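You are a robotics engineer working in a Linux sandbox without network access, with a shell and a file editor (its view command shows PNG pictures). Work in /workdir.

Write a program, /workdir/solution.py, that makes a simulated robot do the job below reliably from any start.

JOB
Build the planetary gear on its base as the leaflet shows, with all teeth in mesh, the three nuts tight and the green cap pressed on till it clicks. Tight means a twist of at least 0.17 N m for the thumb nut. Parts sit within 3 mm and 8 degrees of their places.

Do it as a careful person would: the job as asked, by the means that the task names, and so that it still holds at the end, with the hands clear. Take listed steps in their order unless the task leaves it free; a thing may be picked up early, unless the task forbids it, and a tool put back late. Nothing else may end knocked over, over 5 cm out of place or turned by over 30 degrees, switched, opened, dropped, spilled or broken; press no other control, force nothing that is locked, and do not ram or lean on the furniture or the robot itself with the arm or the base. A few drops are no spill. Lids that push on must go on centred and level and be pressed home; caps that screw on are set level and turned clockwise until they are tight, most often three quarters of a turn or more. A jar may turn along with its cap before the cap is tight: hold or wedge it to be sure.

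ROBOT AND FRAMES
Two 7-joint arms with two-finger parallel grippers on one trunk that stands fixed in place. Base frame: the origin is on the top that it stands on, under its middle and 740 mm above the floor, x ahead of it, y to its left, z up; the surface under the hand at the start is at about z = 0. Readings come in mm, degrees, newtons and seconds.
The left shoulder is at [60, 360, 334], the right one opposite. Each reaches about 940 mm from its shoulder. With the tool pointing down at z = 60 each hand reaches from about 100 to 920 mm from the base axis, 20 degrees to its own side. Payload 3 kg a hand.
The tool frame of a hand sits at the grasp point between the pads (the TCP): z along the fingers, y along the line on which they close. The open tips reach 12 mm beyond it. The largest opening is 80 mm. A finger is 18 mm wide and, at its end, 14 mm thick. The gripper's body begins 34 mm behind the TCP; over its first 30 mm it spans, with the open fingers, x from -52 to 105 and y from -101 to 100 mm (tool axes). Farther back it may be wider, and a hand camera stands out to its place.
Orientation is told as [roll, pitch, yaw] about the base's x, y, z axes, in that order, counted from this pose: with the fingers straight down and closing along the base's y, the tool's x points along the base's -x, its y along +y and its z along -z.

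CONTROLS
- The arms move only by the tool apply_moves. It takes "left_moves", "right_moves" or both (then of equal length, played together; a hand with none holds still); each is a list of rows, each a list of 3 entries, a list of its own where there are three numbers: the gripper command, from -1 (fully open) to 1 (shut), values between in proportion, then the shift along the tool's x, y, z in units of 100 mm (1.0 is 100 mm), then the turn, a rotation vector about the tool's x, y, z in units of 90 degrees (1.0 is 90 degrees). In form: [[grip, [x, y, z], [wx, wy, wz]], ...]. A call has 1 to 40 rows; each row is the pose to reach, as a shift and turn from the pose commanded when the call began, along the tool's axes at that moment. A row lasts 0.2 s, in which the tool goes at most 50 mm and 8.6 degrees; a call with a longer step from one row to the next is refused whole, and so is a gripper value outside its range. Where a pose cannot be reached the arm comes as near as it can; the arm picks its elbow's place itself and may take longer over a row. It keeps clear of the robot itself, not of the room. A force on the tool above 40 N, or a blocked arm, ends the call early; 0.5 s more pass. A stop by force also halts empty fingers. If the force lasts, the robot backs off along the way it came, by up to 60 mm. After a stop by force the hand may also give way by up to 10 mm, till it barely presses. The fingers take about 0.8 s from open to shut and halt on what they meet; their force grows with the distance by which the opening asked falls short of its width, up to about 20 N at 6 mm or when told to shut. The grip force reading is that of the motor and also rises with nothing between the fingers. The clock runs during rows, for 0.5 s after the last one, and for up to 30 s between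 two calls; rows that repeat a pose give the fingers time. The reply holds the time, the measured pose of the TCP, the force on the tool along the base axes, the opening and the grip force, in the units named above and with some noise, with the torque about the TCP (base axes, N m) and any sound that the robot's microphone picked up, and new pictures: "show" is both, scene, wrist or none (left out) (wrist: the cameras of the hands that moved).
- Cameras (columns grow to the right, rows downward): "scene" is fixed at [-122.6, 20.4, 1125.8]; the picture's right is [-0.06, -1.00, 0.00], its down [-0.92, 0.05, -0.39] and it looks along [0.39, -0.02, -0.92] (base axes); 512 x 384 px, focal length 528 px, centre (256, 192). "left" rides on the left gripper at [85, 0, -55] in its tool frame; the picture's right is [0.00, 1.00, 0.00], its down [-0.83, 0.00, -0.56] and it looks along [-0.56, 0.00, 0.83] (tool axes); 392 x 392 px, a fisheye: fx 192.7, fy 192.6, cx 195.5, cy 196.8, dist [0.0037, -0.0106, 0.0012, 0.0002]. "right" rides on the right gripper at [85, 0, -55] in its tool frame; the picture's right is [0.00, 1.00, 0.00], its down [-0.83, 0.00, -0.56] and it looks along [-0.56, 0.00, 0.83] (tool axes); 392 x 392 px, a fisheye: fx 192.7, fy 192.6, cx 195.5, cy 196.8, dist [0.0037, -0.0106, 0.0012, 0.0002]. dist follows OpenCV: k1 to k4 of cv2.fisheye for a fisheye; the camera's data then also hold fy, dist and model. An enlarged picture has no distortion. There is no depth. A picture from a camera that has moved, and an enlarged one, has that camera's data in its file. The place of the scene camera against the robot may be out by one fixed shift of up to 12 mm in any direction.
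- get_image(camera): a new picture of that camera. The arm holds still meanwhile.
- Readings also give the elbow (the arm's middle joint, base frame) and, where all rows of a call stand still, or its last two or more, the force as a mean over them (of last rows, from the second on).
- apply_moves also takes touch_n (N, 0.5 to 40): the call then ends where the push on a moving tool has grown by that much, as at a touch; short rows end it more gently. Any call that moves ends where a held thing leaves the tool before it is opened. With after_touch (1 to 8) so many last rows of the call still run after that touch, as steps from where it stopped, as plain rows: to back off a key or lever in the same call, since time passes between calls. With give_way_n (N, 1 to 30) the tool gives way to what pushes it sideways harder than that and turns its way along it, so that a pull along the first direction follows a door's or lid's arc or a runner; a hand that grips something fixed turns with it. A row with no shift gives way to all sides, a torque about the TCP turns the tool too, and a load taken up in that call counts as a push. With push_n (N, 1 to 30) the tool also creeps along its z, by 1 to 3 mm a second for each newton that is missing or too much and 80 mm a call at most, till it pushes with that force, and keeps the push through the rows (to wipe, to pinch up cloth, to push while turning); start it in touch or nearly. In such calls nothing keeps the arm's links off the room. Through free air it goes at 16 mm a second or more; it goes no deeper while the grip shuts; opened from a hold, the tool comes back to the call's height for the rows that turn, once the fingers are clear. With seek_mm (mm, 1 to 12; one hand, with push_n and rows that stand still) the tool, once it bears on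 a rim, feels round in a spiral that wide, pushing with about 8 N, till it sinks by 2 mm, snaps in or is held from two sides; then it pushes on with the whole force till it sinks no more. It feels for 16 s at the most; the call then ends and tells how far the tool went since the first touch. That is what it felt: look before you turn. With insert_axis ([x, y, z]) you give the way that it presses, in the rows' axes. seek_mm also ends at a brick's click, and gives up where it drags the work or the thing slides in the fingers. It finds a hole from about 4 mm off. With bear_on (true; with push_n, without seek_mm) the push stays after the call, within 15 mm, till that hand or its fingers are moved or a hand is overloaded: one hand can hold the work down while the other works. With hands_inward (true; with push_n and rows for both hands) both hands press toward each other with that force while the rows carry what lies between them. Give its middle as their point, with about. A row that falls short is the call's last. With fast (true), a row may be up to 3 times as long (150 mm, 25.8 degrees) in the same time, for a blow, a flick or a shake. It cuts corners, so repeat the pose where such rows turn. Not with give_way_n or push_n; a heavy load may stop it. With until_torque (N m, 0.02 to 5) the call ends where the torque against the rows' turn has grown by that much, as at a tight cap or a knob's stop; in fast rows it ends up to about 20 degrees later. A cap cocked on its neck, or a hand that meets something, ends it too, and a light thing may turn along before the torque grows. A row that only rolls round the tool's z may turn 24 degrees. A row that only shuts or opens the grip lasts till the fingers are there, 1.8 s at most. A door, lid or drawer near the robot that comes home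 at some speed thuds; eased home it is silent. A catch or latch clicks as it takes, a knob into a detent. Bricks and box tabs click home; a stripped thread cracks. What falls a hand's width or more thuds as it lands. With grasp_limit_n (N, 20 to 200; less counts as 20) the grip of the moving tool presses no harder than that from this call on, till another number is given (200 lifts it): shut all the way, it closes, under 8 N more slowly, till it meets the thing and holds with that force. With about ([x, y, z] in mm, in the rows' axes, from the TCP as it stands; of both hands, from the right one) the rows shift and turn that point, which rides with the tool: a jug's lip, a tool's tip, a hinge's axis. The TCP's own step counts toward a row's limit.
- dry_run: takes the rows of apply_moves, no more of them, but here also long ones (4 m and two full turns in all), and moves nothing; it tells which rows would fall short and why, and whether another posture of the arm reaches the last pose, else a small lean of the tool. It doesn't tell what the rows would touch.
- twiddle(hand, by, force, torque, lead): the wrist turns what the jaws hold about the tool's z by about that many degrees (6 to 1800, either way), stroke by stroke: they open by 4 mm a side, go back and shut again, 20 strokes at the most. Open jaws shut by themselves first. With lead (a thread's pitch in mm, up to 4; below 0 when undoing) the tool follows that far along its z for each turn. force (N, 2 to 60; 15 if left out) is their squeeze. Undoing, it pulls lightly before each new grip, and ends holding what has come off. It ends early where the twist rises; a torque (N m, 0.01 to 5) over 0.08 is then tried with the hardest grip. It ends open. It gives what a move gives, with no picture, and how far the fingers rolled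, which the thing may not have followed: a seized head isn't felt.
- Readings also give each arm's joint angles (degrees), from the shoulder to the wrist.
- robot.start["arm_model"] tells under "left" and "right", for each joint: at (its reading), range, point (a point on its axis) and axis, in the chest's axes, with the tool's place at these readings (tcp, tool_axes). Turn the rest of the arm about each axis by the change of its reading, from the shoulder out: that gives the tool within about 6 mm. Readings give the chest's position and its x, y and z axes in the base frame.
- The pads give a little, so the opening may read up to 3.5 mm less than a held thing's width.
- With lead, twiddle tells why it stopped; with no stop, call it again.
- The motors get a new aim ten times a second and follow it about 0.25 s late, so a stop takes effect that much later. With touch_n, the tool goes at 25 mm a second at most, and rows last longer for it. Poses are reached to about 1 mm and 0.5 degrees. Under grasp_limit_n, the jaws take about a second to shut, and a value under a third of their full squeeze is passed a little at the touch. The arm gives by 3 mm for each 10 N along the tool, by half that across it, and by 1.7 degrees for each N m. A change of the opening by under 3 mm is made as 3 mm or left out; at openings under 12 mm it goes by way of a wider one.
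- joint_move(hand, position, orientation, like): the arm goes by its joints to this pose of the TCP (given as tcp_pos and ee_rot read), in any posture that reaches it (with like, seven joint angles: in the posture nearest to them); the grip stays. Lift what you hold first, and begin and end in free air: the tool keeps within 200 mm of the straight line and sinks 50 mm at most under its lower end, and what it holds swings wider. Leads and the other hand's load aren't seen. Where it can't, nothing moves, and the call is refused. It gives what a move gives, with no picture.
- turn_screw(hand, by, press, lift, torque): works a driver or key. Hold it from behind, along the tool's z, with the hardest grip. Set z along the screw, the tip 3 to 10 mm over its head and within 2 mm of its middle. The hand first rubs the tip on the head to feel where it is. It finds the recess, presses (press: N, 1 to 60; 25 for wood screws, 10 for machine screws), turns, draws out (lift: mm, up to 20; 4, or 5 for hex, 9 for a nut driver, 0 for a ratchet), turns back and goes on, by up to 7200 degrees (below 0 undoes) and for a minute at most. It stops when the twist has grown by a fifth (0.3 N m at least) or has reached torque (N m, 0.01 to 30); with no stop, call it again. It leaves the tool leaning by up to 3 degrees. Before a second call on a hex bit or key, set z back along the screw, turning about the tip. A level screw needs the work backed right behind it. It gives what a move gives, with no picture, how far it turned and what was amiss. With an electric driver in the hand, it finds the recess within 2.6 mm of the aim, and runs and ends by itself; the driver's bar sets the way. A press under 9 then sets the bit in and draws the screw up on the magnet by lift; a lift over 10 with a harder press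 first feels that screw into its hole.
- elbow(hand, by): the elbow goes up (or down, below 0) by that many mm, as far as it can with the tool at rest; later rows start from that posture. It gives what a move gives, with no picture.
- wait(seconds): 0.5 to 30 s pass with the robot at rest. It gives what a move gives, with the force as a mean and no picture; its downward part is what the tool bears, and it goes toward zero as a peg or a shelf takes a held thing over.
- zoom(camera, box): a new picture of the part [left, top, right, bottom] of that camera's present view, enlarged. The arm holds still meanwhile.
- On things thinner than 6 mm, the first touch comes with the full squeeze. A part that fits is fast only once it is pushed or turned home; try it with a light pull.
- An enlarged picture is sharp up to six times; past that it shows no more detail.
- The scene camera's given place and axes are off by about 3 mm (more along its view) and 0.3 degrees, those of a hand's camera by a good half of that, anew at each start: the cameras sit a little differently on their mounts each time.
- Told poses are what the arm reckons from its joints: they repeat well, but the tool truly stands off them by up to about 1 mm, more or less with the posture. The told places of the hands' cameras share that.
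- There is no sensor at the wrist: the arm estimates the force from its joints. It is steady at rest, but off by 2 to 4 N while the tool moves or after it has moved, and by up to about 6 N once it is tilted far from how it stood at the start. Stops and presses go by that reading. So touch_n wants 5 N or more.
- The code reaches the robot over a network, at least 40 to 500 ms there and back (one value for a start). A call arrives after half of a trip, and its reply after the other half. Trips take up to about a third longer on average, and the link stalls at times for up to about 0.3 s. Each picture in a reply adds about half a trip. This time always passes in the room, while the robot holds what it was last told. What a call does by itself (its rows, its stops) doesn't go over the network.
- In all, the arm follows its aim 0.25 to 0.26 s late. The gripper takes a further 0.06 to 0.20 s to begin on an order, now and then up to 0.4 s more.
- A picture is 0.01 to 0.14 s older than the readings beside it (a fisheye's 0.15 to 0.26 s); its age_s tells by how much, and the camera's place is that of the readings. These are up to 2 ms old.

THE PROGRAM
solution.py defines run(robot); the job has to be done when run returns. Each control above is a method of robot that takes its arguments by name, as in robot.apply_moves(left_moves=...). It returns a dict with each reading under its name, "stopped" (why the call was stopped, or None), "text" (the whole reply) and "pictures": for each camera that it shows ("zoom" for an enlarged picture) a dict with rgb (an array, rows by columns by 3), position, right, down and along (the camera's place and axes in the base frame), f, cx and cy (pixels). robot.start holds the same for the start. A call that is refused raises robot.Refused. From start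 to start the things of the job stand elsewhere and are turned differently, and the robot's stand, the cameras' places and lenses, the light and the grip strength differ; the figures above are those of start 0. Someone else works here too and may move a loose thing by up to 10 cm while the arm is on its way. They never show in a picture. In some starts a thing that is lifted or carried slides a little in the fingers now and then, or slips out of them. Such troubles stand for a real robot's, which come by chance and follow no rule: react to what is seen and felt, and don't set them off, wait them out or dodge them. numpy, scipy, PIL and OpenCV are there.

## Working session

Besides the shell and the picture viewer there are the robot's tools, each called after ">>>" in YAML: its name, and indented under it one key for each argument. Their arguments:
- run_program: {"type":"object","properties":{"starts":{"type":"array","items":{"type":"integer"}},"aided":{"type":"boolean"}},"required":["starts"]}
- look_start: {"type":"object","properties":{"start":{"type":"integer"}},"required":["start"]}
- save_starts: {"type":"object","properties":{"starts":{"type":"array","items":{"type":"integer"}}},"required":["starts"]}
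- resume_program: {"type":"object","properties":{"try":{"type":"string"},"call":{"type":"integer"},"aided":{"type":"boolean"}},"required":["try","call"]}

Start 0 reads:
time: 0.0
left_tcp_pos: [526.0, 323.0, 312.2]
left_ee_rot: [0.0, 0.0, 0.0]
left_ft_force: [0.0, 0.0, 0.0]
left_torque: [0.0, 0.0, 0.0]
left_opening: 80.0
left_grip_force: 0.0
left_joint angles: [0.0, -12.4, 4.3, 135.6, 1.1, 56.8, 3.6]
left_elbow: [72.0, 354.0, 660.3]
right_tcp_pos: [543.8, -133.3, 295.6]
right_ee_rot: [0.0, 0.0, 0.0]
right_ft_force: [0.0, 0.0, 0.0]
right_torque: [0.0, 0.0, 0.0]
right_opening: 80.0
right_grip_force: 0.1
right_joint angles: [20.5, 0.0, 4.6, 124.2, 0.0, 55.8, 25.1]
right_elbow: [134.8, -324.8, 650.2]
chest position: [-0.1, 0.1, 333.9]
chest axes: [[1.0, 0.0, 0.0], [0.0, 1.0, 0.0], [0.0, 0.0, 1.0]]
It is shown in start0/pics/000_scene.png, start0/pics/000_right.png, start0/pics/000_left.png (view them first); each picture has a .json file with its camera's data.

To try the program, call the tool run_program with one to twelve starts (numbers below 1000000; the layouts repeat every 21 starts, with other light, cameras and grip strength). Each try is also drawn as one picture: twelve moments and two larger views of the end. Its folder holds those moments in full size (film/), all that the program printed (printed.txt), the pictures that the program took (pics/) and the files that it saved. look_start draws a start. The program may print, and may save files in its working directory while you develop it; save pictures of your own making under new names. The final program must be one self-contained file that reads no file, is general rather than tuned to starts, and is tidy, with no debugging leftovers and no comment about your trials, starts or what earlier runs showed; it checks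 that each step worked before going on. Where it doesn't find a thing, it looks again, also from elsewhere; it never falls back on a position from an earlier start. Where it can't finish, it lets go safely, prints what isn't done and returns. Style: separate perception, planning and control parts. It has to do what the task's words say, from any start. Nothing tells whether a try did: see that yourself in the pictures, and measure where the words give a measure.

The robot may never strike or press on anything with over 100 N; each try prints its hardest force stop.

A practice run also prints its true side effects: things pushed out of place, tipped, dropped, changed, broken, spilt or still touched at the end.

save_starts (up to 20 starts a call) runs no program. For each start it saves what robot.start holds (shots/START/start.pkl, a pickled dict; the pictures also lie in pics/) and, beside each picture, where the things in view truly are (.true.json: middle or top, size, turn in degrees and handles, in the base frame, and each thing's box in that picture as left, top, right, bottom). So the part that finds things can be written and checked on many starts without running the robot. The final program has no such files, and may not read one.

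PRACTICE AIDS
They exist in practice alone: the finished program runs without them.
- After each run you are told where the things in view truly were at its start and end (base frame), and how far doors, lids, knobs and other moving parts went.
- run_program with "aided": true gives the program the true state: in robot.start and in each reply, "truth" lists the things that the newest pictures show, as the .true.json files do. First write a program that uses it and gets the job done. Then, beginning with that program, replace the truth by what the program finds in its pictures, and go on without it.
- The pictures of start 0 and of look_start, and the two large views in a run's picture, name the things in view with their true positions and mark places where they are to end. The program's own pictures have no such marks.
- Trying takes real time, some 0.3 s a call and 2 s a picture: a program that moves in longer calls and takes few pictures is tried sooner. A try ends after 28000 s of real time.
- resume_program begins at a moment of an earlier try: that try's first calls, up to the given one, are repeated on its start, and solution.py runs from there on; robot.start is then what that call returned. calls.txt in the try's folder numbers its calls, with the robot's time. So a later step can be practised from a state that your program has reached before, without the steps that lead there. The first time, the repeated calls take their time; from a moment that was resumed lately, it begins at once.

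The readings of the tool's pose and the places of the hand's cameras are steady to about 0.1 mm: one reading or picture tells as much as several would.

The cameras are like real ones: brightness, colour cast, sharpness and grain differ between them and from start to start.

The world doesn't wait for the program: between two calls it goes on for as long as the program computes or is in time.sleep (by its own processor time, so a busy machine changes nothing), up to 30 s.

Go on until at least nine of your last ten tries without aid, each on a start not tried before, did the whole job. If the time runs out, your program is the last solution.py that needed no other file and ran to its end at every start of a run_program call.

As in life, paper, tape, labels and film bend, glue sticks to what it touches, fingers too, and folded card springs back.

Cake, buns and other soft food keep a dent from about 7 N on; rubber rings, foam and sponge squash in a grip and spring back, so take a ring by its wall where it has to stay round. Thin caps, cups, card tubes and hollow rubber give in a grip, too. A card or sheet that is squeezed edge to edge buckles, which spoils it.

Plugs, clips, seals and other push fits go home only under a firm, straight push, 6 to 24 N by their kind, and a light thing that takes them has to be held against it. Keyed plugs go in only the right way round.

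```bash
cd /workdir; ls -laR . | head -50; cat start0/pics/*.json; nproc; free -g; python3 -c "import cv2, scipy, numpy; print(cv2.__version__, scipy.__version__, numpy.__version__)"
```

```text
.:
total 16
drwxr-xr-x  4 agent agent 4096 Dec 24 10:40 .
drwxr-xr-x 22 root  root  4096 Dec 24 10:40 ..
drwxr-xr-x  2 agent agent 4096 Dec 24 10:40 pics
drwxr-xr-x  3 agent agent 4096 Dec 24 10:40 start0

./pics:
total 8
drwxr-xr-x 2 agent agent 4096 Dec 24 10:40 .
drwxr-xr-x 4 agent agent 4096 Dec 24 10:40 ..

./start0:
total 12
drwxr-xr-x 3 agent agent 4096 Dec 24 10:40 .
drwxr-xr-x 4 agent agent 4096 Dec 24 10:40 ..
drwxr-xr-x 2 agent agent 4096 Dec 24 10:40 pics

./start0/pics:
total 732
drwxr-xr-x 2 agent agent   4096 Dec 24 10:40 .
drwxr-xr-x 3 agent agent   4096 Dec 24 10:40 ..
-rw-r--r-- 1 agent agent    266 Jan  1  1970 000_left.json
-rw-r--r-- 1 agent agent 201074 Jan  1  1970 000_left.png
-rw-r--r-- 1 agent agent    268 Jan  1  1970 000_right.json
-rw-r--r-- 1 agent agent 212274 Jan  1  1970 000_right.png
-rw-r--r-- 1 agent agent    196 Jan  1  1970 000_scene.json
-rw-r--r-- 1 agent agent 307697 Jan  1  1970 000_scene.png
{"position": [441.5, 322.9, 367.2], "right": [-0.0001, 1.0, -0.0008], "down": [0.8264, 0.0006, 0.563], "along": [0.563, -0.0005, -0.8264], "f": 192.7, "cx": 195.5, "cy": 196.8, "fy": 192.6, "dist": [0.0037, -0.0106, 0.0012, 0.0002], "model": "fisheye", "age_s": 0.2}{"position": [458.1, -132.6, 351.0], "right": [-0.0003, 1.0, -0.0007], "down": [0.827, 0.0006, 0.5622], "along": [0.5622, -0.0004, -0.827], "f": 192.7, "cx": 195.5, "cy": 196.8, "fy": 192.6, "dist": [0.0037, -0.0106, 0.0012, 0.0002], "model": "fisheye", "age_s": 0.21}{"position": [-122.6, 20.4, 1125.8], "right": [-0.0573, -0.9984, 0.0], "down": [-0.9207, 0.0529, -0.3867], "along": [0.386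, -0.0222, -0.9222], "f": 527.5, "cx": 256.0, "cy": 192.0, "age_s": 0.017}2
               total        used        free      shared  buff/cache   available
Mem:               3           0           3           0           0           3
Swap:              0           0           0
4.12.0 1.16.1 2.3.5
```

View /workdir/start0/pics/000_scene.png

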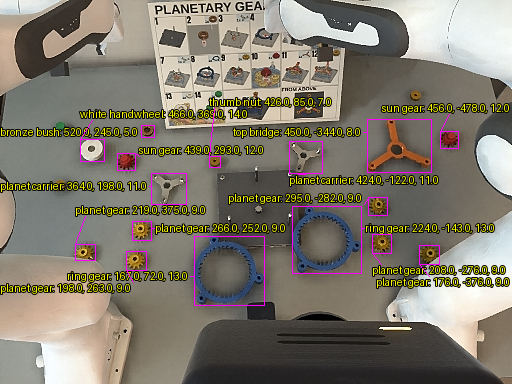

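View /workdir/start0/pics/000_right.png

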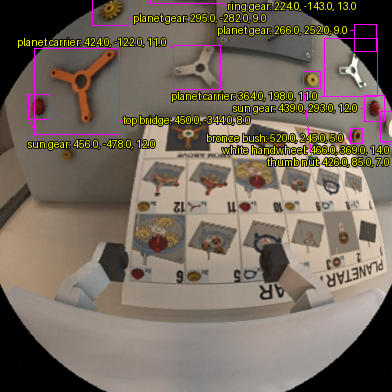

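View /workdir/start0/pics/000_left.png

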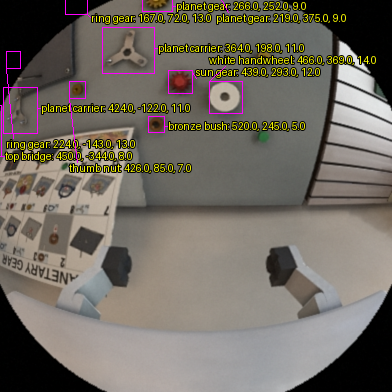

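>>> save_starts:
  starts: [0,1,2,3,4,5,6,7,8,9,10,11,12,13,14,15,16,17,18,19]

```text
shots/0: start.pkl, pics/000_scene.true.json, pics/000_right.true.json, pics/000_left.true.json
shots/1: start.pkl, pics/000_scene.true.json, pics/000_right.true.json, pics/000_left.true.json
shots/2: start.pkl, pics/000_scene.true.json, pics/000_right.true.json, pics/000_left.true.json
shots/3: start.pkl, pics/000_scene.true.json, pics/000_right.true.json, pics/000_left.true.json
shots/4: start.pkl, pics/000_scene.true.json, pics/000_right.true.json, pics/000_left.true.json
shots/5: start.pkl, pics/000_scene.true.json, pics/000_right.true.json, pics/000_left.true.json
shots/6: start.pkl, pics/000_scene.true.json, pics/000_right.true.json, pics/000_left.true.json
shots/7: start.pkl, pics/000_scene.true.json, pics/000_right.true.json, pics/000_left.true.json
shots/8: start.pkl, pics/000_scene.true.json, pics/000_right.true.json, pics/000_left.true.json
shots/9: start.pkl, pics/000_scene.true.json, pics/000_right.true.json, pics/000_left.true.json
shots/10: start.pkl, pics/000_scene.true.json, pics/000_right.true.json, pics/000_left.true.json
shots/11: start.pkl, pics/000_scene.true.json, pics/000_right.true.json, pics/000_left.true.json
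shots/12: start.pkl, pics/000_scene.true.json, pics/000_right.true.json, pics/000_left.true.json
shots/13: start.pkl, pics/000_scene.true.json, pics/000_right.true.json, pics/000_left.true.json
shots/14: start.pkl, pics/000_scene.true.json, pics/000_right.true.json, pics/000_left.true.json
shots/15: start.pkl, pics/000_scene.true.json, pics/000_right.true.json, pics/000_left.true.json
shots/16: start.pkl, pics/000_scene.true.json, pics/000_right.true.json, pics/000_left.true.json
shots/17: start.pkl, pics/000_scene.true.json, pics/000_right.true.json, pics/000_left.true.json
shots/18: start.pkl, pics/000_scene.true.json, pics/000_right.true.json, pics/000_left.true.json
shots/19: start.pkl, pics/000_scene.true.json, pics/000_right.true.json, pics/000_left.true.json
```

```bash
cd /workdir; ls shots shots/0 shots/0/pics; cat shots/0/pics/*scene*.true.json; python3 -c "
import pickle
s=pickle.load(open('shots/0/start.pkl','rb'))
for k,v in s.items():
    if k!='pictures': print(k, v)
for k,v in s['pictures'].items(): print(k,{a:(b if a!='rgb' else b.shape) for a,b in v.items()})
"
```

```text
shots:
0
1
10
11
12
13
14
15
16
17
18
19
2
3
4
5
6
7
8
9

shots/0:
pics
start.pkl

shots/0/pics:
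000_left.json
000_left.png
000_left.true.json
000_right.json
000_right.png
000_right.true.json
000_scene.json
000_scene.png
000_scene.true.json
{"time_s": 0.0, "things": [{"name": "bronze bush", "centre": [520.0, 245.0, 5.0], "size": [28.0, 28.0, 9.0], "yaw": -76.0, "tilt": 0, "foot_top_z": [0.0, 9.0], "box": [141, 125, 154, 137]}, {"name": "planet carrier", "centre": [364.0, 198.0, 11.0], "size": [81.0, 72.0, 22.0], "yaw": -100.0, "tilt": 0, "foot_top_z": [0.0, 22.0], "box": [151, 173, 186, 204]}, {"name": "ring gear", "centre": [167.0, 72.0, 13.0], "size": [147.0, 150.0, 25.0], "yaw": -74.0, "tilt": 0, "foot_top_z": [0.0, 25.0], "box": [194, 236, 264, 305]}, {"name": "planet gear", "centre": [198.0, 263.0, 9.0], "size": [41.0, 41.0, 18.0], "yaw": -69.0, "tilt": 0, "foot_top_z": [0.0, 18.0], "box": [126, 251, 146, 270]}, {"name": "planet gear", "centre": [266.0, 252.0, 9.0], "size": [41.0, 41.0, 18.0], "yaw": -71.0, "tilt": 0, "foot_top_z": [0.0, 18.0], "box": [132, 221, 151, 240]}, {"name": "planet gear", "centre": [219.0, 375.0, 9.0], "size": [41.0, 41.0, 18.0], "yaw": -57.0, "tilt": 0, "foot_top_z": [0.0, 18.0], "box": [75, 244, 95, 260]}, {"name": "sun gear", "centre": [439.0, 293.0, 12.0], "size": [41.0, 41.0, 25.0], "yaw": -75.0, "tilt": 0, "foot_top_z": [0.0, 25.0], "box": [117, 153, 135, 170]}, {"name": "planet carrier", "centre": [424.0, -122.0, 11.0], "size": [81.0, 72.0, 22.0], "yaw": -111.0, "tilt": 0, "foot_top_z": [0.0, 22.0], "box": [289, 141, 322, 173]}, {"name": "ring gear", "centre": [224.0, -143.0, 13.0], "size": [147.0, 150.0, 25.0], "yaw": -72.0, "tilt": 0, "foot_top_z": [0.0, 25.0], "box": [292, 206, 361, 273]}, {"name": "planet gear", "centre": [208.0, -276.0, 9.0], "size": [41.0, 41.0, 18.0], "yaw": -103.0, "tilt": 0, "foot_top_z": [0.0, 18.0], "box":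 [372, 234, 391, 253]}, {"name": "planet gear", "centre": [295.0, -282.0, 9.0], "size": [41.0, 41.0, 18.0], "yaw": -87.0, "tilt": 0, "foot_top_z": [0.0, 18.0], "box": [368, 197, 387, 215]}, {"name": "planet gear", "centre": [176.0, -376.0, 9.0], "size": [41.0, 41.0, 18.0], "yaw": -89.0, "tilt": 0, "foot_top_z": [0.0, 18.0], "box": [419, 245, 439, 264]}, {"name": "sun gear", "centre": [456.0, -478.0, 12.0], "size": [41.0, 41.0, 25.0], "yaw": -72.0, "tilt": 0, "foot_top_z": [0.0, 25.0], "box": [440, 131, 458, 148]}, {"name": "top bridge", "centre": [450.0, -344.0, 8.0], "size": [147.0, 130.0, 16.0], "yaw": -89.0, "tilt": 0, "foot_top_z": [0.0, 16.0], "box": [367, 119, 431, 172]}, {"name": "white handwheel", "centre": [466.0, 369.0, 14.0], "size": [52.0, 52.0, 28.0], "yaw": -68.0, "tilt": 0, "foot_top_z": [0.0, 28.0], "box": [80, 139, 104, 161]}, {"name": "thumb nut", "centre": [426.0, 85.0, 7.0], "size": [25.0, 25.0, 13.0], "yaw": -125.0, "tilt": 0, "foot_top_z": [0.0, 13.0], "box": [209, 156, 220, 167]}]}stopped None
text time: 0.0
left_tcp_pos: [526.0, 323.0, 312.2]
left_ee_rot: [0.0, 0.0, 0.0]
left_ft_force: [0.0, 0.0, 0.0]
left_torque: [0.0, 0.0, 0.0]
left_opening: 80.0
left_grip_force: 0.0
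left_joint angles: [0.0, -12.4, 4.3, 135.6, 1.1, 56.8, 3.6]
left_elbow: [72.0, 354.0, 660.3]
right_tcp_pos: [543.8, -133.3, 295.6]
right_ee_rot: [0.0, 0.0, 0.0]
right_ft_force: [0.0, 0.0, 0.0]
right_torque: [0.0, 0.0, 0.0]
right_opening: 80.0
right_grip_force: 0.1
right_joint angles: [20.5, 0.0, 4.6, 124.2, 0.0, 55.8, 25.1]
right_elbow: [134.8, -324.8, 650.2]
chest position: [-0.1, 0.1, 333.9]
chest axes: [[1.0, 0.0, 0.0], [0.0, 1.0, 0.0], [0.0, 0.0, 1.0]]
time 0.0
left_tcp_pos [526.0, 323.0, 312.2]
left_ee_rot [0.0, 0.0, 0.0]
left_ft_force [0.0, 0.0, 0.0]
left_torque [0.0, 0.0, 0.0]
left_opening 80.0
left_grip_force 0.0
left_joint angles [0.0, -12.4, 4.3, 135.6, 1.1, 56.8, 3.6]
left_elbow [72.0, 354.0, 660.3]
right_tcp_pos [543.8, -133.3, 295.6]
right_ee_rot [0.0, 0.0, 0.0]
right_ft_force [0.0, 0.0, 0.0]
right_torque [0.0, 0.0, 0.0]
right_opening 80.0
right_grip_force 0.1
right_joint angles [20.5, 0.0, 4.6, 124.2, 0.0, 55.8, 25.1]
right_elbow [134.8, -324.8, 650.2]
chest position [-0.1, 0.1, 333.9]
chest axes [[1.0, 0.0, 0.0], [0.0, 1.0, 0.0], [0.0, 0.0, 1.0]]
arm_model {'left': {'at': [0.03, -12.42, 4.35, 135.56, 1.11, 56.8, 3.65], 'range': [[-164.0, 164.0], [-99.0, 99.0], [-164.0, 164.0], [6.0, 174.0], [-164.0, 164.0], [-33.0, 179.0], [-209.0, 119.0]], 'point': [[60.0, 360.0, 0.0], [60.0, 360.0, 0.0], [-8.0, 360.0, 308.6], [72.4, 353.7, 326.3], [438.1, 328.7, 185.3], [438.1, 328.7, 185.3], [526.0, 323.0, 78.3]], 'axis': [[0.0, 0.0, -1.0], [0.0006, 1.0, 0.0], [0.2151, -0.0001, -0.9766], [0.0746, 0.9971, 0.0163], [-0.8353, 0.0536, 0.5471], [0.064, 0.998, 0.0], [-0.0006, 0.0, 1.0]], 'slides': [False, False, False, False, False, False, False], 'tcp': [526.0, 323.0, -21.7], 'tool_axes': [[-1.0, 0.0004, -0.0006], [0.0004, 1.0, 0.0], [0.0006, 0.0, -1.0]]}, 'right': {'at': [20.51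, -0.02, 4.61, 124.23, 0.01, 55.8, 25.13], 'range': [[-164.0, 164.0], [-99.0, 99.0], [-164.0, 164.0], [6.0, 174.0], [-164.0, 164.0], [-33.0, 179.0], [-209.0, 119.0]], 'point': [[60.0, -360.0, 0.0], [60.0, -360.0, 0.0], [59.9, -360.0, 316.0], [134.6, -325.0, 316.1], [464.1, -170.5, 168.4], [464.1, -170.5, 168.4], [543.8, -133.2, 61.4]], 'axis': [[0.0, 0.0, 1.0], [-0.3503, 0.9366, 0.0], [-0.0003, -0.0001, 1.0], [-0.4245, 0.9054, 0.0], [0.7488, 0.3511, -0.5622], [-0.4244, 0.9055, 0.0001], [-0.0002, 0.0, -1.0]], 'slides': [False, False, False, False, False, False, False], 'tcp': [543.8, -133.1, -38.6], 'tool_axes': [[-1.0, 0.0002, 0.0002], [0.0002, 1.0, 0.0], [-0.0002, 0.0, -1.0]]}}
scene {'position': array([-122.6,   20.4, 1125.8]), 'right': array([-0.0573, -0.9984,  0.    ]), 'down': array([-0.9207,  0.0529, -0.3867]), 'along': array([ 0.386 , -0.0222, -0.9222]), 'f': 527.5, 'cx': 256.0, 'cy': 192.0, 'age_s': 0.017, 'rgb': (384, 512, 3)}
right {'position': array([ 458.1, -132.6,  351. ]), 'right': array([-3.e-04,  1.e+00, -7.e-04]), 'down': array([8.270e-01, 6.000e-04, 5.622e-01]), 'along': array([ 5.622e-01, -4.000e-04, -8.270e-01]), 'f': 192.7, 'cx': 195.5, 'cy': 196.8, 'fy': 192.6, 'dist': array([ 0.0037, -0.0106,  0.0012,  0.0002]), 'model': 'fisheye', 'age_s': 0.21, 'rgb': (392, 392, 3)}
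left {'position': array([441.5, 322.9, 367.2]), 'right': array([-1.e-04,  1.e+00, -8.e-04]), 'down': array([8.264e-01, 6.000e-04, 5.630e-01]), 'along': array([ 5.630e-01, -5.000e-04, -8.264e-01]), 'f': 192.7, 'cx': 195.5, 'cy': 196.8, 'fy': 192.6, 'dist': array([ 0.0037, -0.0106,  0.0012,  0.0002]), 'model': 'fisheye', 'age_s': 0.2, 'rgb': (392, 392, 3)}
```

```bash
cd /workdir; cat > solution.py <<'E'
import numpy as np, pickle
from PIL import Image
def run(robot):
    print(dir(robot))
    n=0
    for box in ([140,0,350,135],[145,0,245,75],[240,0,345,75],[150,55,250,130],[245,55,345,130],[205,160,305,255]):
        r=robot.zoom(camera="scene",box=box)
        p=r['pictures']['zoom']
        print(r['text'],{k:v for k,v in p.items() if k!='rgb'},p['rgb'].shape)
E
python3 - <<'E'
from PIL import Image
import numpy as np
ims=[np.array(Image.open(f'/workdir/shots/{i}/pics/000_scene.png').convert('RGB')) for i in range(1,13)]
Image.fromarray(np.vstack([np.hstack(ims[i*3:i*3+3]) for i in range(4)])).save('/workdir/pics/m1.png')
E
```

```text
(no output)
```

>>> run_program:
  starts: [0]

```text
start 0: the program ran to its end; ended at 1 s after 6 calls; force stops 0; side effects: none; picture: runs/002_start0/film.png
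truly, at the start (base frame, mm): bronze bush middle [520.0, 245.0, 5.0], turned -76.0 degrees; planet carrier middle [364.0, 198.0, 11.0], turned -100.0 degrees; ring gear middle [167.0, 72.0, 13.0], turned -74.0 degrees; planet gear middle [198.0, 263.0, 9.0], turned -69.0 degrees; planet gear middle [266.0, 252.0, 9.0], turned -71.0 degrees; planet gear middle [219.0, 375.0, 9.0], turned -57.0 degrees; sun gear middle [439.0, 293.0, 12.0], turned -75.0 degrees; planet carrier middle [424.0, -122.0, 11.0], turned -111.0 degrees; ring gear middle [224.0, -143.0, 13.0], turned -72.0 degrees; planet gear middle [208.0, -276.0, 9.0], turned -103.0 degrees; planet gear middle [295.0, -282.0, 9.0], turned -87.0 degrees; planet gear middle [176.0, -376.0, 9.0], turned -89.0 degrees; sun gear middle [456.0, -478.0, 12.0], turned -72.0 degrees; top bridge middle [450.0, -344.0, 8.0], turned -89.0 degrees; white handwheel middle [466.0, 369.0, 14.0], turned -68.0 degrees; thumb nut middle [426.0, 85.0, 7.0], turned -125.0 degrees
truly, at the end (base frame, mm): bronze bush middle [520.0, 245.0, 5.0], turned -76.0 degrees; planet carrier middle [364.0, 198.0, 11.0], turned -100.0 degrees; ring gear middle [167.0, 72.0, 13.0], turned -74.0 degrees; planet gear middle [198.0, 263.0, 9.0], turned -69.0 degrees; planet gear middle [266.0, 252.0, 9.0], turned -71.0 degrees; planet gear middle [219.0, 375.0, 9.0], turned -57.0 degrees; sun gear middle [439.0, 293.0, 12.0], turned -75.0 degrees; planet carrier middle [424.0, -122.0, 11.0], turned -111.0 degrees; ring gear middle [224.0, -143.0, 13.0], turned -72.0 degrees; planet gear middle [208.0, -276.0, 9.0], turned -103.0 degrees; planet gear middle [295.0, -282.0, 9.0], turned -87.0 degrees; planet gear middle [176.0, -376.0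, 9.0], turned -89.0 degrees; sun gear middle [456.0, -478.0, 12.0], turned -72.0 degrees; top bridge middle [450.0, -344.0, 8.0], turned -89.0 degrees; white handwheel middle [466.0, 369.0, 14.0], turned -68.0 degrees; thumb nut middle [426.0, 85.0, 7.0], turned -125.0 degrees
['Refused', '__class__', '__delattr__', '__dict__', '__dir__', '__doc__', '__eq__', '__firstlineno__', '__format__', '__ge__', '__getattr__', '__getattribute__', '__getstate__', '__gt__', '__hash__', '__init__', '__init_subclass__', '__le__', '__lt__', '__module__', '__ne__', '__new__', '__reduce__', '__reduce_ex__', '__repr__', '__setattr__', '__sizeof__', '__static_attributes__', '__str__', '__subclasshook__', '__weakref__', '_answer', '_n', 'start']
2.44 times; it has an f, cx and cy of its own {'position': array([-122.6,   20.4, 1125.8]), 'right': array([-0.0573, -0.9984,  0.    ]), 'down': array([-0.9207,  0.0529, -0.3867]), 'along': array([ 0.386 , -0.0222, -0.9222]), 'f': 1286.1, 'cx': 282.8, 'cy': 468.1, 'age_s': 0.021} (384, 512, 3)
5.12 times; it has an f, cx and cy of its own {'position': array([-122.6,   20.4, 1125.8]), 'right': array([-0.0573, -0.9984,  0.    ]), 'down': array([-0.9207,  0.0529, -0.3867]), 'along': array([ 0.386 , -0.0222, -0.9222]), 'f': 2700.9, 'cx': 568.3, 'cy': 983.0, 'age_s': 0.038} (384, 512, 3)
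4.88 times; it has an f, cx and cy of its own {'position': array([-122.6,   20.4, 1125.8]), 'right': array([-0.0573, -0.9984,  0.    ]), 'down': array([-0.9207,  0.0529, -0.3867]), 'along': array([ 0.386 , -0.0222, -0.9222]), 'f': 2572.3, 'cx': 78.0, 'cy': 936.2, 'age_s': 0.022} (384, 512, 3)
5.12 times; it has an f, cx and cy of its own {'position': array([-122.6,   20.4, 1125.8]), 'right': array([-0.0573, -0.9984,  0.    ]), 'down': array([-0.9207,  0.0529, -0.3867]), 'along': array([ 0.386 , -0.0222, -0.9222]), 'f': 2700.9, 'cx': 542.7, 'cy': 701.4, 'age_s': 0.039} (384, 512, 3)
5.12 times; it has an f, cx and cy of its own {'position': array([-122.6,   20.4, 1125.8]), 'right': array([-0.0573, -0.9984,  0.    ]), 'down': array([-0.9207,  0.0529, -0.3867]), 'along': array([ 0.386 , -0.0222, -0.9222]), 'f': 2700.9, 'cx': 56.3, 'cy': 701.4, 'age_s': 0.032} (384, 512, 3)
4.04 times; it has an f, cx and cy of its own {'position': array([-122.6,   20.4, 1125.8]), 'right': array([-0.0573, -0.9984,  0.    ]), 'down': array([-0.9207,  0.0529, -0.3867]), 'along': array([ 0.386 , -0.0222, -0.9222]), 'f': 2132.3, 'cx': 260.0, 'cy': 129.3, 'age_s': 0.049} (384, 512, 3)
```

View /workdir/pics/m1.png

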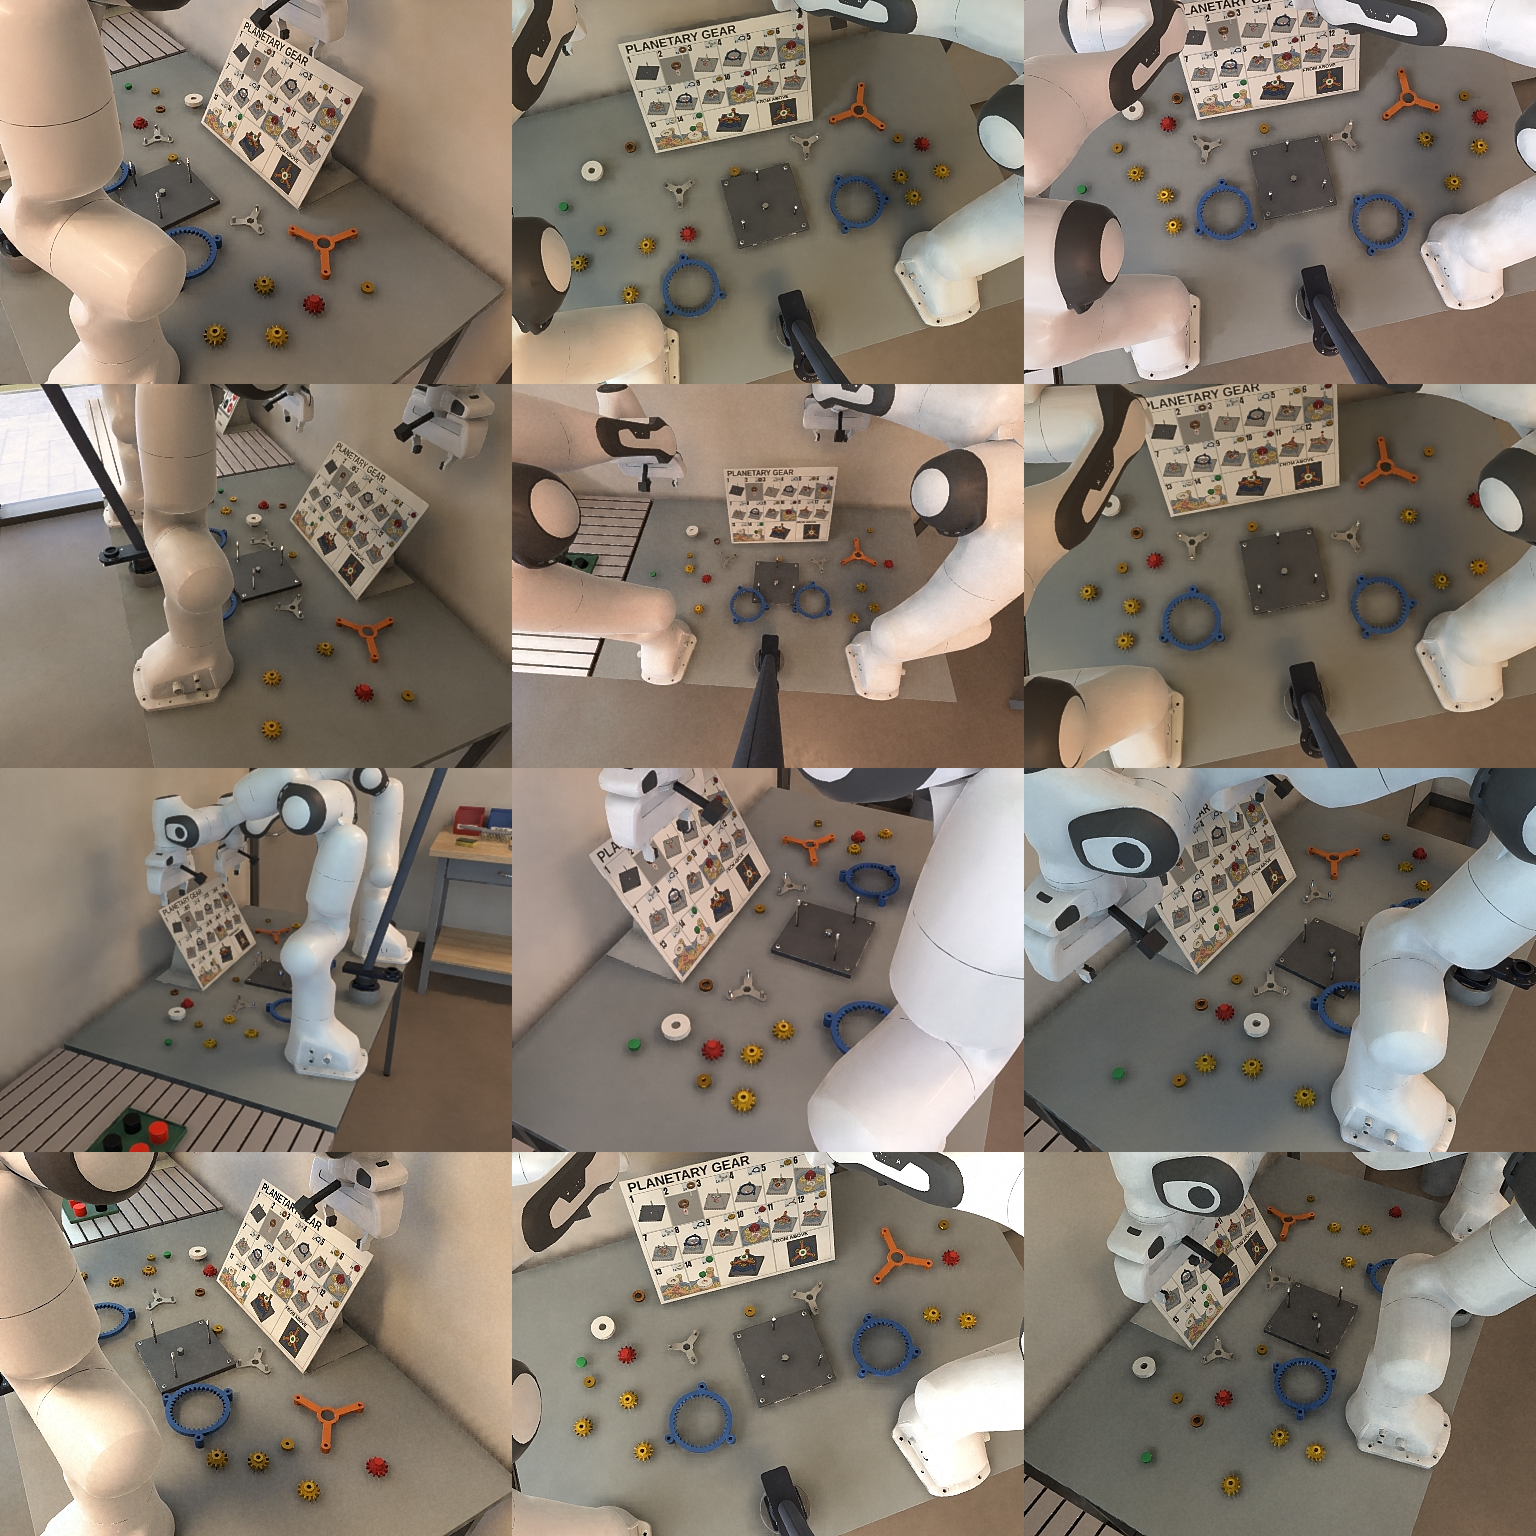

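```bash
cd /workdir; ls runs/002_start0 runs/002_start0/pics; cat runs/002_start0/calls.txt; python3 - <<'E'
from PIL import Image
import numpy as np, glob
fs=sorted(glob.glob('/workdir/runs/002_start0/pics/*zoom*.png'))
print(fs)
ims=[np.array(Image.open(f).convert('RGB').resize((768,576),Image.LANCZOS)) for f in fs]
Image.fromarray(np.vstack([np.hstack(ims[1:3]),np.hstack(ims[3:5])])).save('/workdir/pics/m1.png')
E
```

```text
runs/002_start0:
calls.txt
film
film.png
pics
printed.txt
solution.py

runs/002_start0/pics:
000_left.json
000_left.png
000_right.json
000_right.png
000_scene.json
000_scene.png
001_zoom.json
001_zoom.png
002_zoom.json
002_zoom.png
003_zoom.json
003_zoom.png
004_zoom.json
004_zoom.png
005_zoom.json
005_zoom.png
006_zoom.json
006_zoom.png
1 0.1 s zoom
2 0.2 s zoom
3 0.4 s zoom
4 0.5 s zoom
5 0.7 s zoom
6 0.8 s zoom
['/workdir/runs/002_start0/pics/001_zoom.png', '/workdir/runs/002_start0/pics/002_zoom.png', '/workdir/runs/002_start0/pics/003_zoom.png', '/workdir/runs/002_start0/pics/004_zoom.png', '/workdir/runs/002_start0/pics/005_zoom.png', '/workdir/runs/002_start0/pics/006_zoom.png']
```

View /workdir/pics/m1.png

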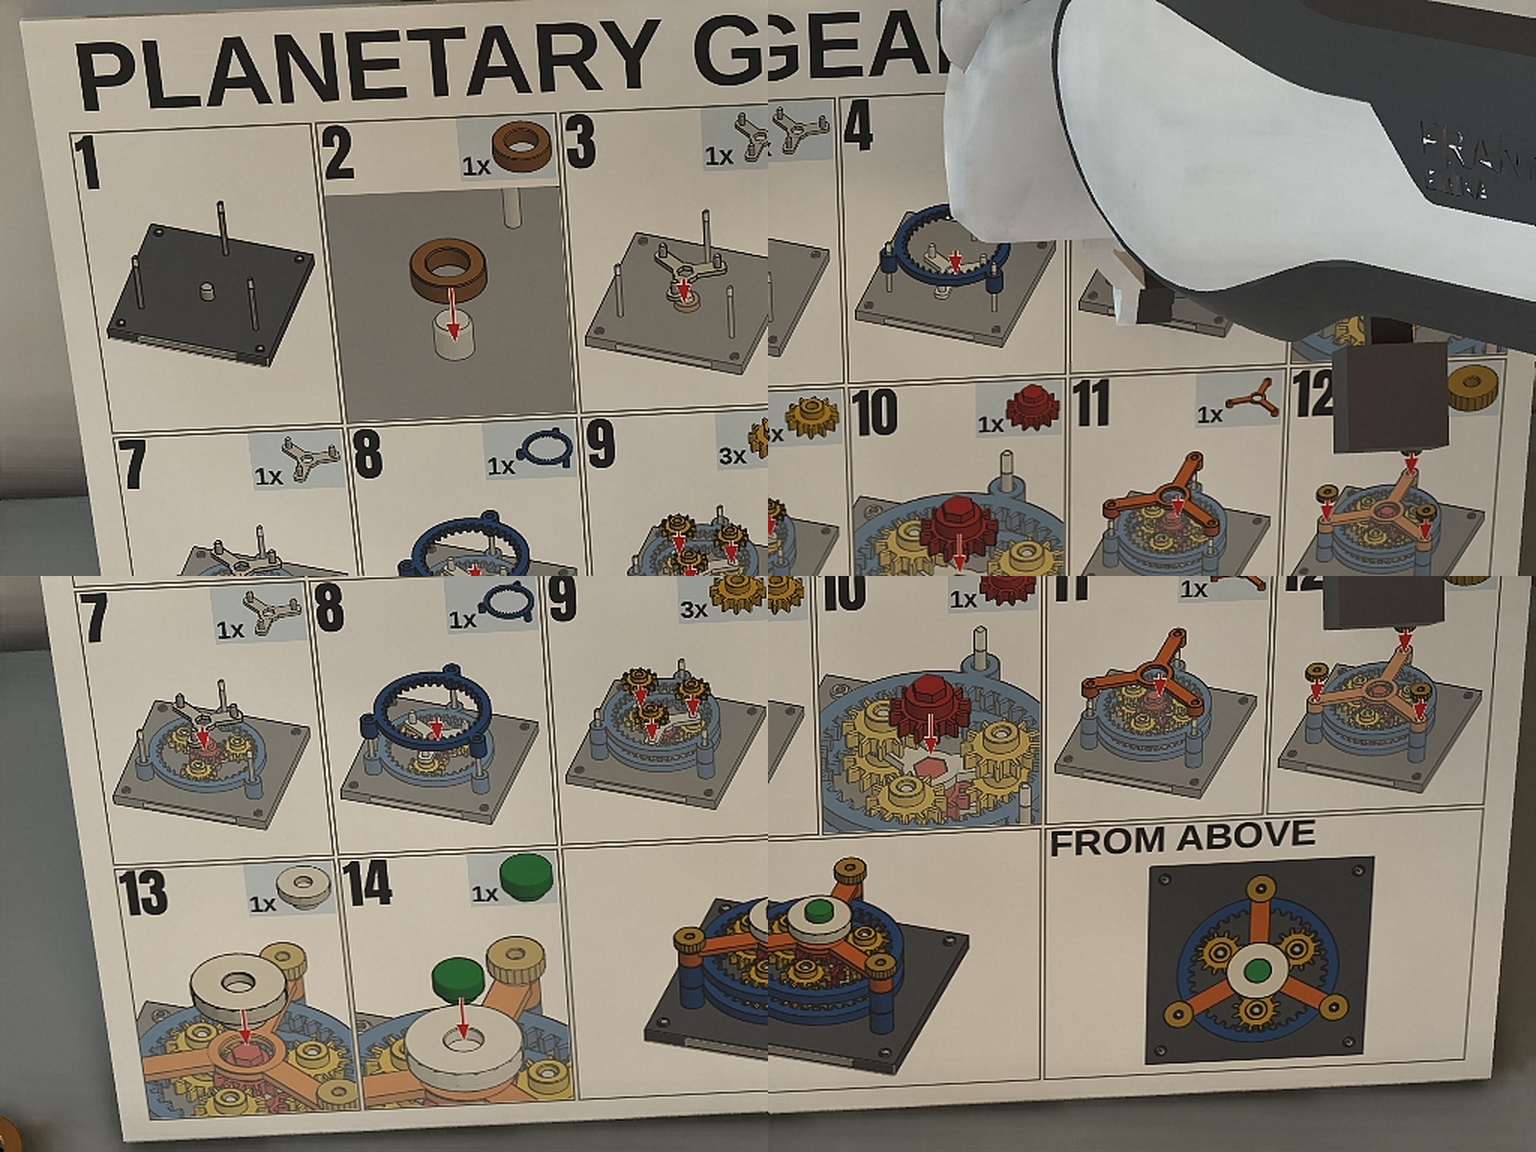

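```bash
cd /workdir; cat > truth.py <<'E'
import json,glob,pickle
def truth(s):
    T={}
    for f in glob.glob(f'/workdir/shots/{s}/pics/*.true.json'):
        for t in json.load(open(f))['things']:
            T[(t['name'],tuple(t['centre']))]=t
    return list(T.values())
E
python3 - <<'E'
import sys; sys.path.insert(0,'/workdir')
from truth import *
import collections, numpy as np
import matplotlib
E
python3 - <<'E'
import sys; sys.path.insert(0,'/workdir')
from truth import *
import collections, numpy as np
D=collections.defaultdict(list)
for s in range(20):
    T=truth(s)
    st=pickle.load(open(f'/workdir/shots/{s}/start.pkl','rb'))
    print(s,len(T),st['left_tcp_pos'],st['right_tcp_pos'],st['left_ee_rot'],st['chest position'],st['pictures']['scene']['position'],st['pictures']['left']['f'], st['arm_model']['left']['point'][0],st['arm_model']['right']['point'][0])
    for t in T: D[t['name']].append(t['centre']+[t['yaw']]+t['size']+t['foot_top_z'])
for k,v in D.items():
    v=np.array(v); print(k,len(v)); 
    for m in (v[:,1]>0,v[:,1]<=0):
        if m.any(): print('   ',m.sum(),v[m].min(0),v[m].max(0))
E
```

```text
0 16 [526.0, 323.0, 312.2] [543.8, -133.3, 295.6] [0.0, 0.0, 0.0] [-0.1, 0.1, 333.9] [-122.6   20.4 1125.8] 192.7 [60.0, 360.0, 0.0] [60.0, -360.0, 0.0]
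1 16 [572.8, 328.0, 374.5] [580.7, -119.5, 350.0] [-0.1, 0.0, 0.0] [0.1, 0.0, 334.1] [   2.8 -770.   764.3] 192.7 [60.0, 360.0, 0.0] [60.0, -360.0, 0.0]
2 16 [604.1, 339.9, 363.3] [596.7, -213.4, 319.6] [0.0, 0.1, -0.1] [0.1, -0.0, 334.0] [  -7.2   74.9 1126.7] 192.7 [60.0, 360.0, 0.0] [60.0, -360.0, 0.0]
3 16 [557.8, 246.0, 287.9] [560.3, -159.5, 291.8] [0.0, 0.1, 0.0] [-0.0, -0.2, 334.0] [   6.6   80.4 1174.9] 192.7 [60.0, 360.0, 0.0] [60.0, -360.0, 0.0]
4 16 [564.7, 260.6, 276.6] [635.9, -279.6, 379.9] [0.0, 0.0, 0.1] [0.0, 0.1, 333.9] [ -19.2 -907.9  751.9] 192.7 [60.0, 360.0, 0.0] [60.0, -360.0, 0.0]
5 16 [523.8, 400.1, 290.2] [668.6, -164.0, 374.3] [0.0, 0.0, 0.0] [-0.0, 0.1, 334.1] [-93.4   4.1 880.9] 192.7 [60.0, 360.0, 0.0] [60.0, -360.0, 0.0]
6 16 [488.5, 275.7, 368.1] [625.6, -174.9, 309.4] [0.0, 0.0, 0.0] [0.1, -0.0, 333.8] [ -12.1   56.2 1168.2] 192.7 [60.0, 360.0, 0.0] [60.0, -360.0, 0.0]
7 16 [532.2, 257.6, 355.1] [549.6, -149.0, 299.4] [0.0, 0.0, 0.0] [-0.1, -0.0, 333.9] [-285.3 1498.8  881.8] 192.7 [60.0, 360.0, 0.0] [60.0, -360.0, 0.0]
8 16 [521.0, 99.4, 317.8] [567.0, -309.4, 321.2] [0.0, 0.0, 0.0] [-0.1, 0.1, 334.1] [ 89.6 643.2 739.9] 192.7 [60.0, 360.0, 0.0] [60.0, -360.0, 0.0]
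9 16 [420.2, 541.9, 353.3] [550.1, 46.4, 293.7] [0.0, 0.0, 0.1] [0.1, -0.1, 334.0] [-44.2 813.2 866.8] 192.7 [60.0, 360.0, 0.0] [60.0, -360.0, 0.0]
10 16 [468.9, 253.4, 382.3] [566.0, -208.8, 357.5] [0.0, 0.0, 0.0] [-0.1, -0.0, 334.0] [  55.1 -782.2  786.4] 192.7 [60.0, 360.0, 0.0] [60.0, -360.0, 0.0]
11 16 [637.5, 165.7, 312.7] [509.7, -316.7, 347.0] [0.0, 0.0, 0.0] [0.2, -0.1, 333.9] [ -13.9   30.2 1125.2] 192.7 [60.0, 360.0, 0.0] [60.0, -360.0, 0.0]
12 16 [435.1, 470.4, 356.9] [587.9, 32.6, 355.1] [0.0, -0.1, 0.3] [-0.1, -0.1, 334.1] [ 36.1 852.8 911.7] 192.7 [60.0, 360.0, 0.0] [60.0, -360.0, 0.0]
13 16 [441.5, 312.3, 344.6] [651.0, -172.7, 348.6] [0.0, 0.0, 0.0] [0.1, -0.1, 333.9] [-57.7 796.  685.8] 192.7 [60.0, 360.0, 0.0] [60.0, -360.0, 0.0]
14 16 [567.1, 351.5, 348.7] [581.6, -114.0, 381.6] [0.0, 0.0, 0.0] [0.1, -0.2, 333.9] [  -92.3 -1236.4   489.2] 192.7 [60.0, 360.0, 0.0] [60.0, -360.0, 0.0]
15 16 [536.0, 284.2, 279.5] [589.1, -192.6, 364.2] [0.0, 0.0, 0.0] [-0.1, 0.1, 334.1] [  45.5   47.9 1155.9] 192.7 [60.0, 360.0, 0.0] [60.0, -360.0, 0.0]
16 16 [578.4, 296.8, 287.5] [613.6, -206.7, 373.4] [0.0, 0.0, 0.0] [0.1, -0.1, 334.1] [   9.6  -27.1 1147.1] 192.7 [60.0, 360.0, 0.0] [60.0, -360.0, 0.0]
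17 16 [520.0, 237.5, 381.8] [490.2, -184.2, 332.4] [0.0, 0.0, 0.0] [0.1, -0.2, 333.8] [-92.9   6.6 881.5] 192.7 [60.0, 360.0, 0.0] [60.0, -360.0, 0.0]
18 16 [590.7, 374.2, 316.2] [582.5, -201.5, 288.9] [0.0, 0.0, 0.0] [-0.0, 0.1, 333.9] [  30.3   58.  1148.8] 192.7 [60.0, 360.0, 0.0] [60.0, -360.0, 0.0]
19 16 [430.8, 357.0, 340.4] [516.5, -99.3, 323.7] [-0.1, -0.2, 0.1] [-0.0, 0.1, 333.9] [  -6.2   24.  1146.7] 192.7 [60.0, 360.0, 0.0] [60.0, -360.0, 0.0]
bronze bush 20
    20 [ 343.  121.    5. -120.   28.   28.    9.    0.    9.] [577. 560.   5. -65.  28.  28.   9.   0.   9.]
planet carrier 40
    21 [ 319.   35.   11. -118.   81.   72.   22.    0.   22.] [448. 386.  11. -62.  81.  72.  22.   0.  22.]
    19 [ 323. -265.   11. -120.   81.   72.   22.    0.   22.] [437. -83.  11. -57.  81.  72.  22.   0.  22.]
ring gear 40
    20 [ 145.   72.   13. -110.  147.  150.   25.    0.   25.] [258. 374.  13. -59. 147. 150.  25.   0.  25.]
    20 [ 139. -340.   13. -117.  147.  150.   25.    0.   25.] [272. -30.  13. -60. 147. 150.  25.   0.  25.]
planet gear 113
    57 [ 143.  157.    9. -126.   41.   41.   18.    0.   18.] [409. 645.   9. -55.  41.  41.  18.   0.  18.]
    56 [ 128. -580.    9. -128.   41.   41.   18.    0.   18.] [402. -38.   9. -51.  41.  41.  18.   0.  18.]
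sun gear 40
    20 [ 283.  190.   12. -117.   41.   41.   25.    0.   25.] [507. 485.  12. -62.  41.  41.  25.   0.  25.]
    20 [ 255. -568.   12. -123.   41.   41.   25.    0.   25.] [ 502. -301.   12.  -64.   41.   41.   25.    0.   25.]
top bridge 20
    20 [ 438. -446.    8. -115.  147.  130.   16.    0.   16.] [ 543. -117.    8.  -81.  147.  130.   16.    0.   16.]
white handwheel 20
    20 [ 322.  135.   14. -124.   52.   52.   28.    0.   28.] [578. 509.  14. -61.  52.  52.  28.   0.  28.]
thumb nut 27
    23 [ 313.   12.    7. -125.   25.   25.   13.    0.   13.] [493. 527.   7. -56.  25.  25.  13.   0.  13.]
    4 [ 409. -134.    7.  -96.   25.   25.   13.    0.   13.] [473. -15.   7. -55.  25.  25.  13.   0.  13.]Traceback (most recent call last):
  File "<stdin>", line 4, in <module>
ModuleNotFoundError: No module named 'matplotlib'
```

```bash
mkdir -p /workdir/dev; cd /workdir/dev; cat > lib0.py <<'E'
import numpy as np, pickle, math
from scipy.spatial.transform import Rotation as Rot
R0=np.diag([-1.,1.,-1.])
def rpy2R(rpy): return Rot.from_euler('xyz',rpy,degrees=True).as_matrix()@R0
def down(yaw,pitch=0,roll=0): return rpy2R([roll,pitch,yaw])
def project(pic,P):
    d=np.asarray(P,float)-pic['position']
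    x,y,z=d@pic['right'],d@pic['down'],d@pic['along']
    if pic.get('model')=='fisheye':
        r=np.hypot(x,y); th=np.arctan2(r,z); k=pic['dist']
        td=th*(1+k[0]*th**2+k[1]*th**4+k[2]*th**6+k[3]*th**8)
        s=td/np.maximum(r,1e-9)
        return np.stack([pic['cx']+pic['f']*x*s,pic['cy']+pic['fy']*y*s],-1)
    return np.stack([pic['cx']+pic['f']*x/z,pic['cy']+pic['f']*y/z],-1)
class Arm:
    def __init__(s,robot,side):
        s.robot,s.side=robot,side; s.grip=-1.; s.take(robot.start); s.p,s.R=s.mp.copy(),s.mR.copy()
        s.cam=robot.start['pictures'].get(side)
    def take(s,r):
        s.r=r; s.mp=np.array(r[s.side+'_tcp_pos']); s.mR=rpy2R(r[s.side+'_ee_rot'])
    def rows(s,poses,**kw):
        rows=[[float(g),[float(v) for v in s.R.T@(p-s.p)/100],[float(v) for v in Rot.from_matrix(s.R.T@R).as_rotvec(degrees=True)/90]] for g,p,R in poses]
        r=s.robot.apply_moves(**{s.side+'_moves':rows},**kw); s.take(r)
        s.grip=poses[-1][0]
        if r['stopped']: s.p,s.R=s.mp.copy(),s.mR.copy()
        else: s.p,s.R=poses[-1][1].copy(),poses[-1][2].copy()
        return r
    def goto(s,p,R=None,grip=None,step=40,turn=8,**kw):
        p=np.array(p,float); R=s.R if R is None else R; grip=s.grip if grip is None else grip
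        w=Rot.from_matrix(R@s.R.T).as_rotvec()
        n=max(1,math.ceil(np.linalg.norm(p-s.p)/step),math.ceil(np.degrees(np.linalg.norm(w))/turn))
        poses=[(grip,s.p+(p-s.p)*k/n,Rot.from_rotvec(w*k/n).as_matrix()@s.R) for k in range(1,n+1)]
        for i in range(0,n,40):
            r=s.rows(poses[i:i+40],**kw)
            if r['stopped']: break
        return r
    def campic(s):
        c=dict(s.cam)
        c['position']=s.mp+s.mR@np.array([85,0,-55.]); c['right']=s.mR@np.array([0,1,0.]); c['down']=s.mR@np.array([-.8267,0,-.5626]); c['along']=s.mR@np.array([-.5626,0,.8267])
        return c
    def zoomat(s,P,rad):
        c=s.campic(); u=project(c,P); h=max(33,rad/np.linalg.norm(P-c['position'])*c['f'])
        box=[int(max(0,u[0]-h)),int(max(0,u[1]-h)),int(min(392,u[0]+h)),int(min(392,u[1]+h))]
        r=s.robot.zoom(camera=s.side,box=box)
        return r['pictures']['zoom']
E
cat > e1.py <<'E'
def run(robot):
    L,R=Arm(robot,'left'),Arm(robot,'right')
    shots={}
    R.goto([450,-350,300])
    def look(A,name,P,rad,yaw=0):
        P=np.array(P,float)
        d=np.array([np.cos(np.radians(yaw)),np.sin(np.radians(yaw)),0])
        r=A.goto(P+d*85+[0,0,70],down(yaw)); print(name,A.p,A.mp,r[A.side+'_ee_rot'],r['stopped'])
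        shots[name+'_top']=A.zoomat(P,rad)
        r=A.goto(P+[0,0,40]-d*30,down(yaw)); print(name,A.p,A.mp,r[A.side+'_ee_rot'],r['stopped'])
        shots[name+'_obl']=A.zoomat(P,rad)
        r=A.goto(A.p+[0,0,60])
    L.goto([450,300,150])
    look(L,'bush',[520,245,5],22,60)
    look(L,'wheel',[466,369,14],36,30)
    look(L,'sun',[439,293,12],30)
    look(L,'carrier',[364,198,11],55)
    look(L,'planet',[266,252,9],30)
    look(L,'nut',[426,85,7],20,30)
    L.goto([400,85,160],down(0))
    L.goto([400,10,160],down(0),show='wrist')
    shots['base']=L.zoomat(np.array([315,5,10.]),120)
    L.goto([260,72,160],down(-30),show='wrist')
    shots['ring']=L.zoomat(np.array([167,72,10.]),90)
    L.goto([400,300,250],down(0))
    R.goto([450,-344,150])
    look(R,'bridge',[450,-344,8],85,-30)
    R.goto([450,-344,250],down(0))
    R.goto([430,-20,300],down(0),show='wrist')
    for i,P in enumerate([[620,y,z] for z in (120,40) for y in (130,30,-70,-160)]):
        shots[f'leaf{i}']=R.zoomat(np.array(P,float),60)
    for k,p in shots.items(): print(k,{a:b for a,b in p.items() if a!='rgb'},p['rgb'].shape)
    pickle.dump(shots,open('shots.pkl','wb'))
E
cat lib0.py e1.py > ../solution.py
```

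```text
(no output)
```

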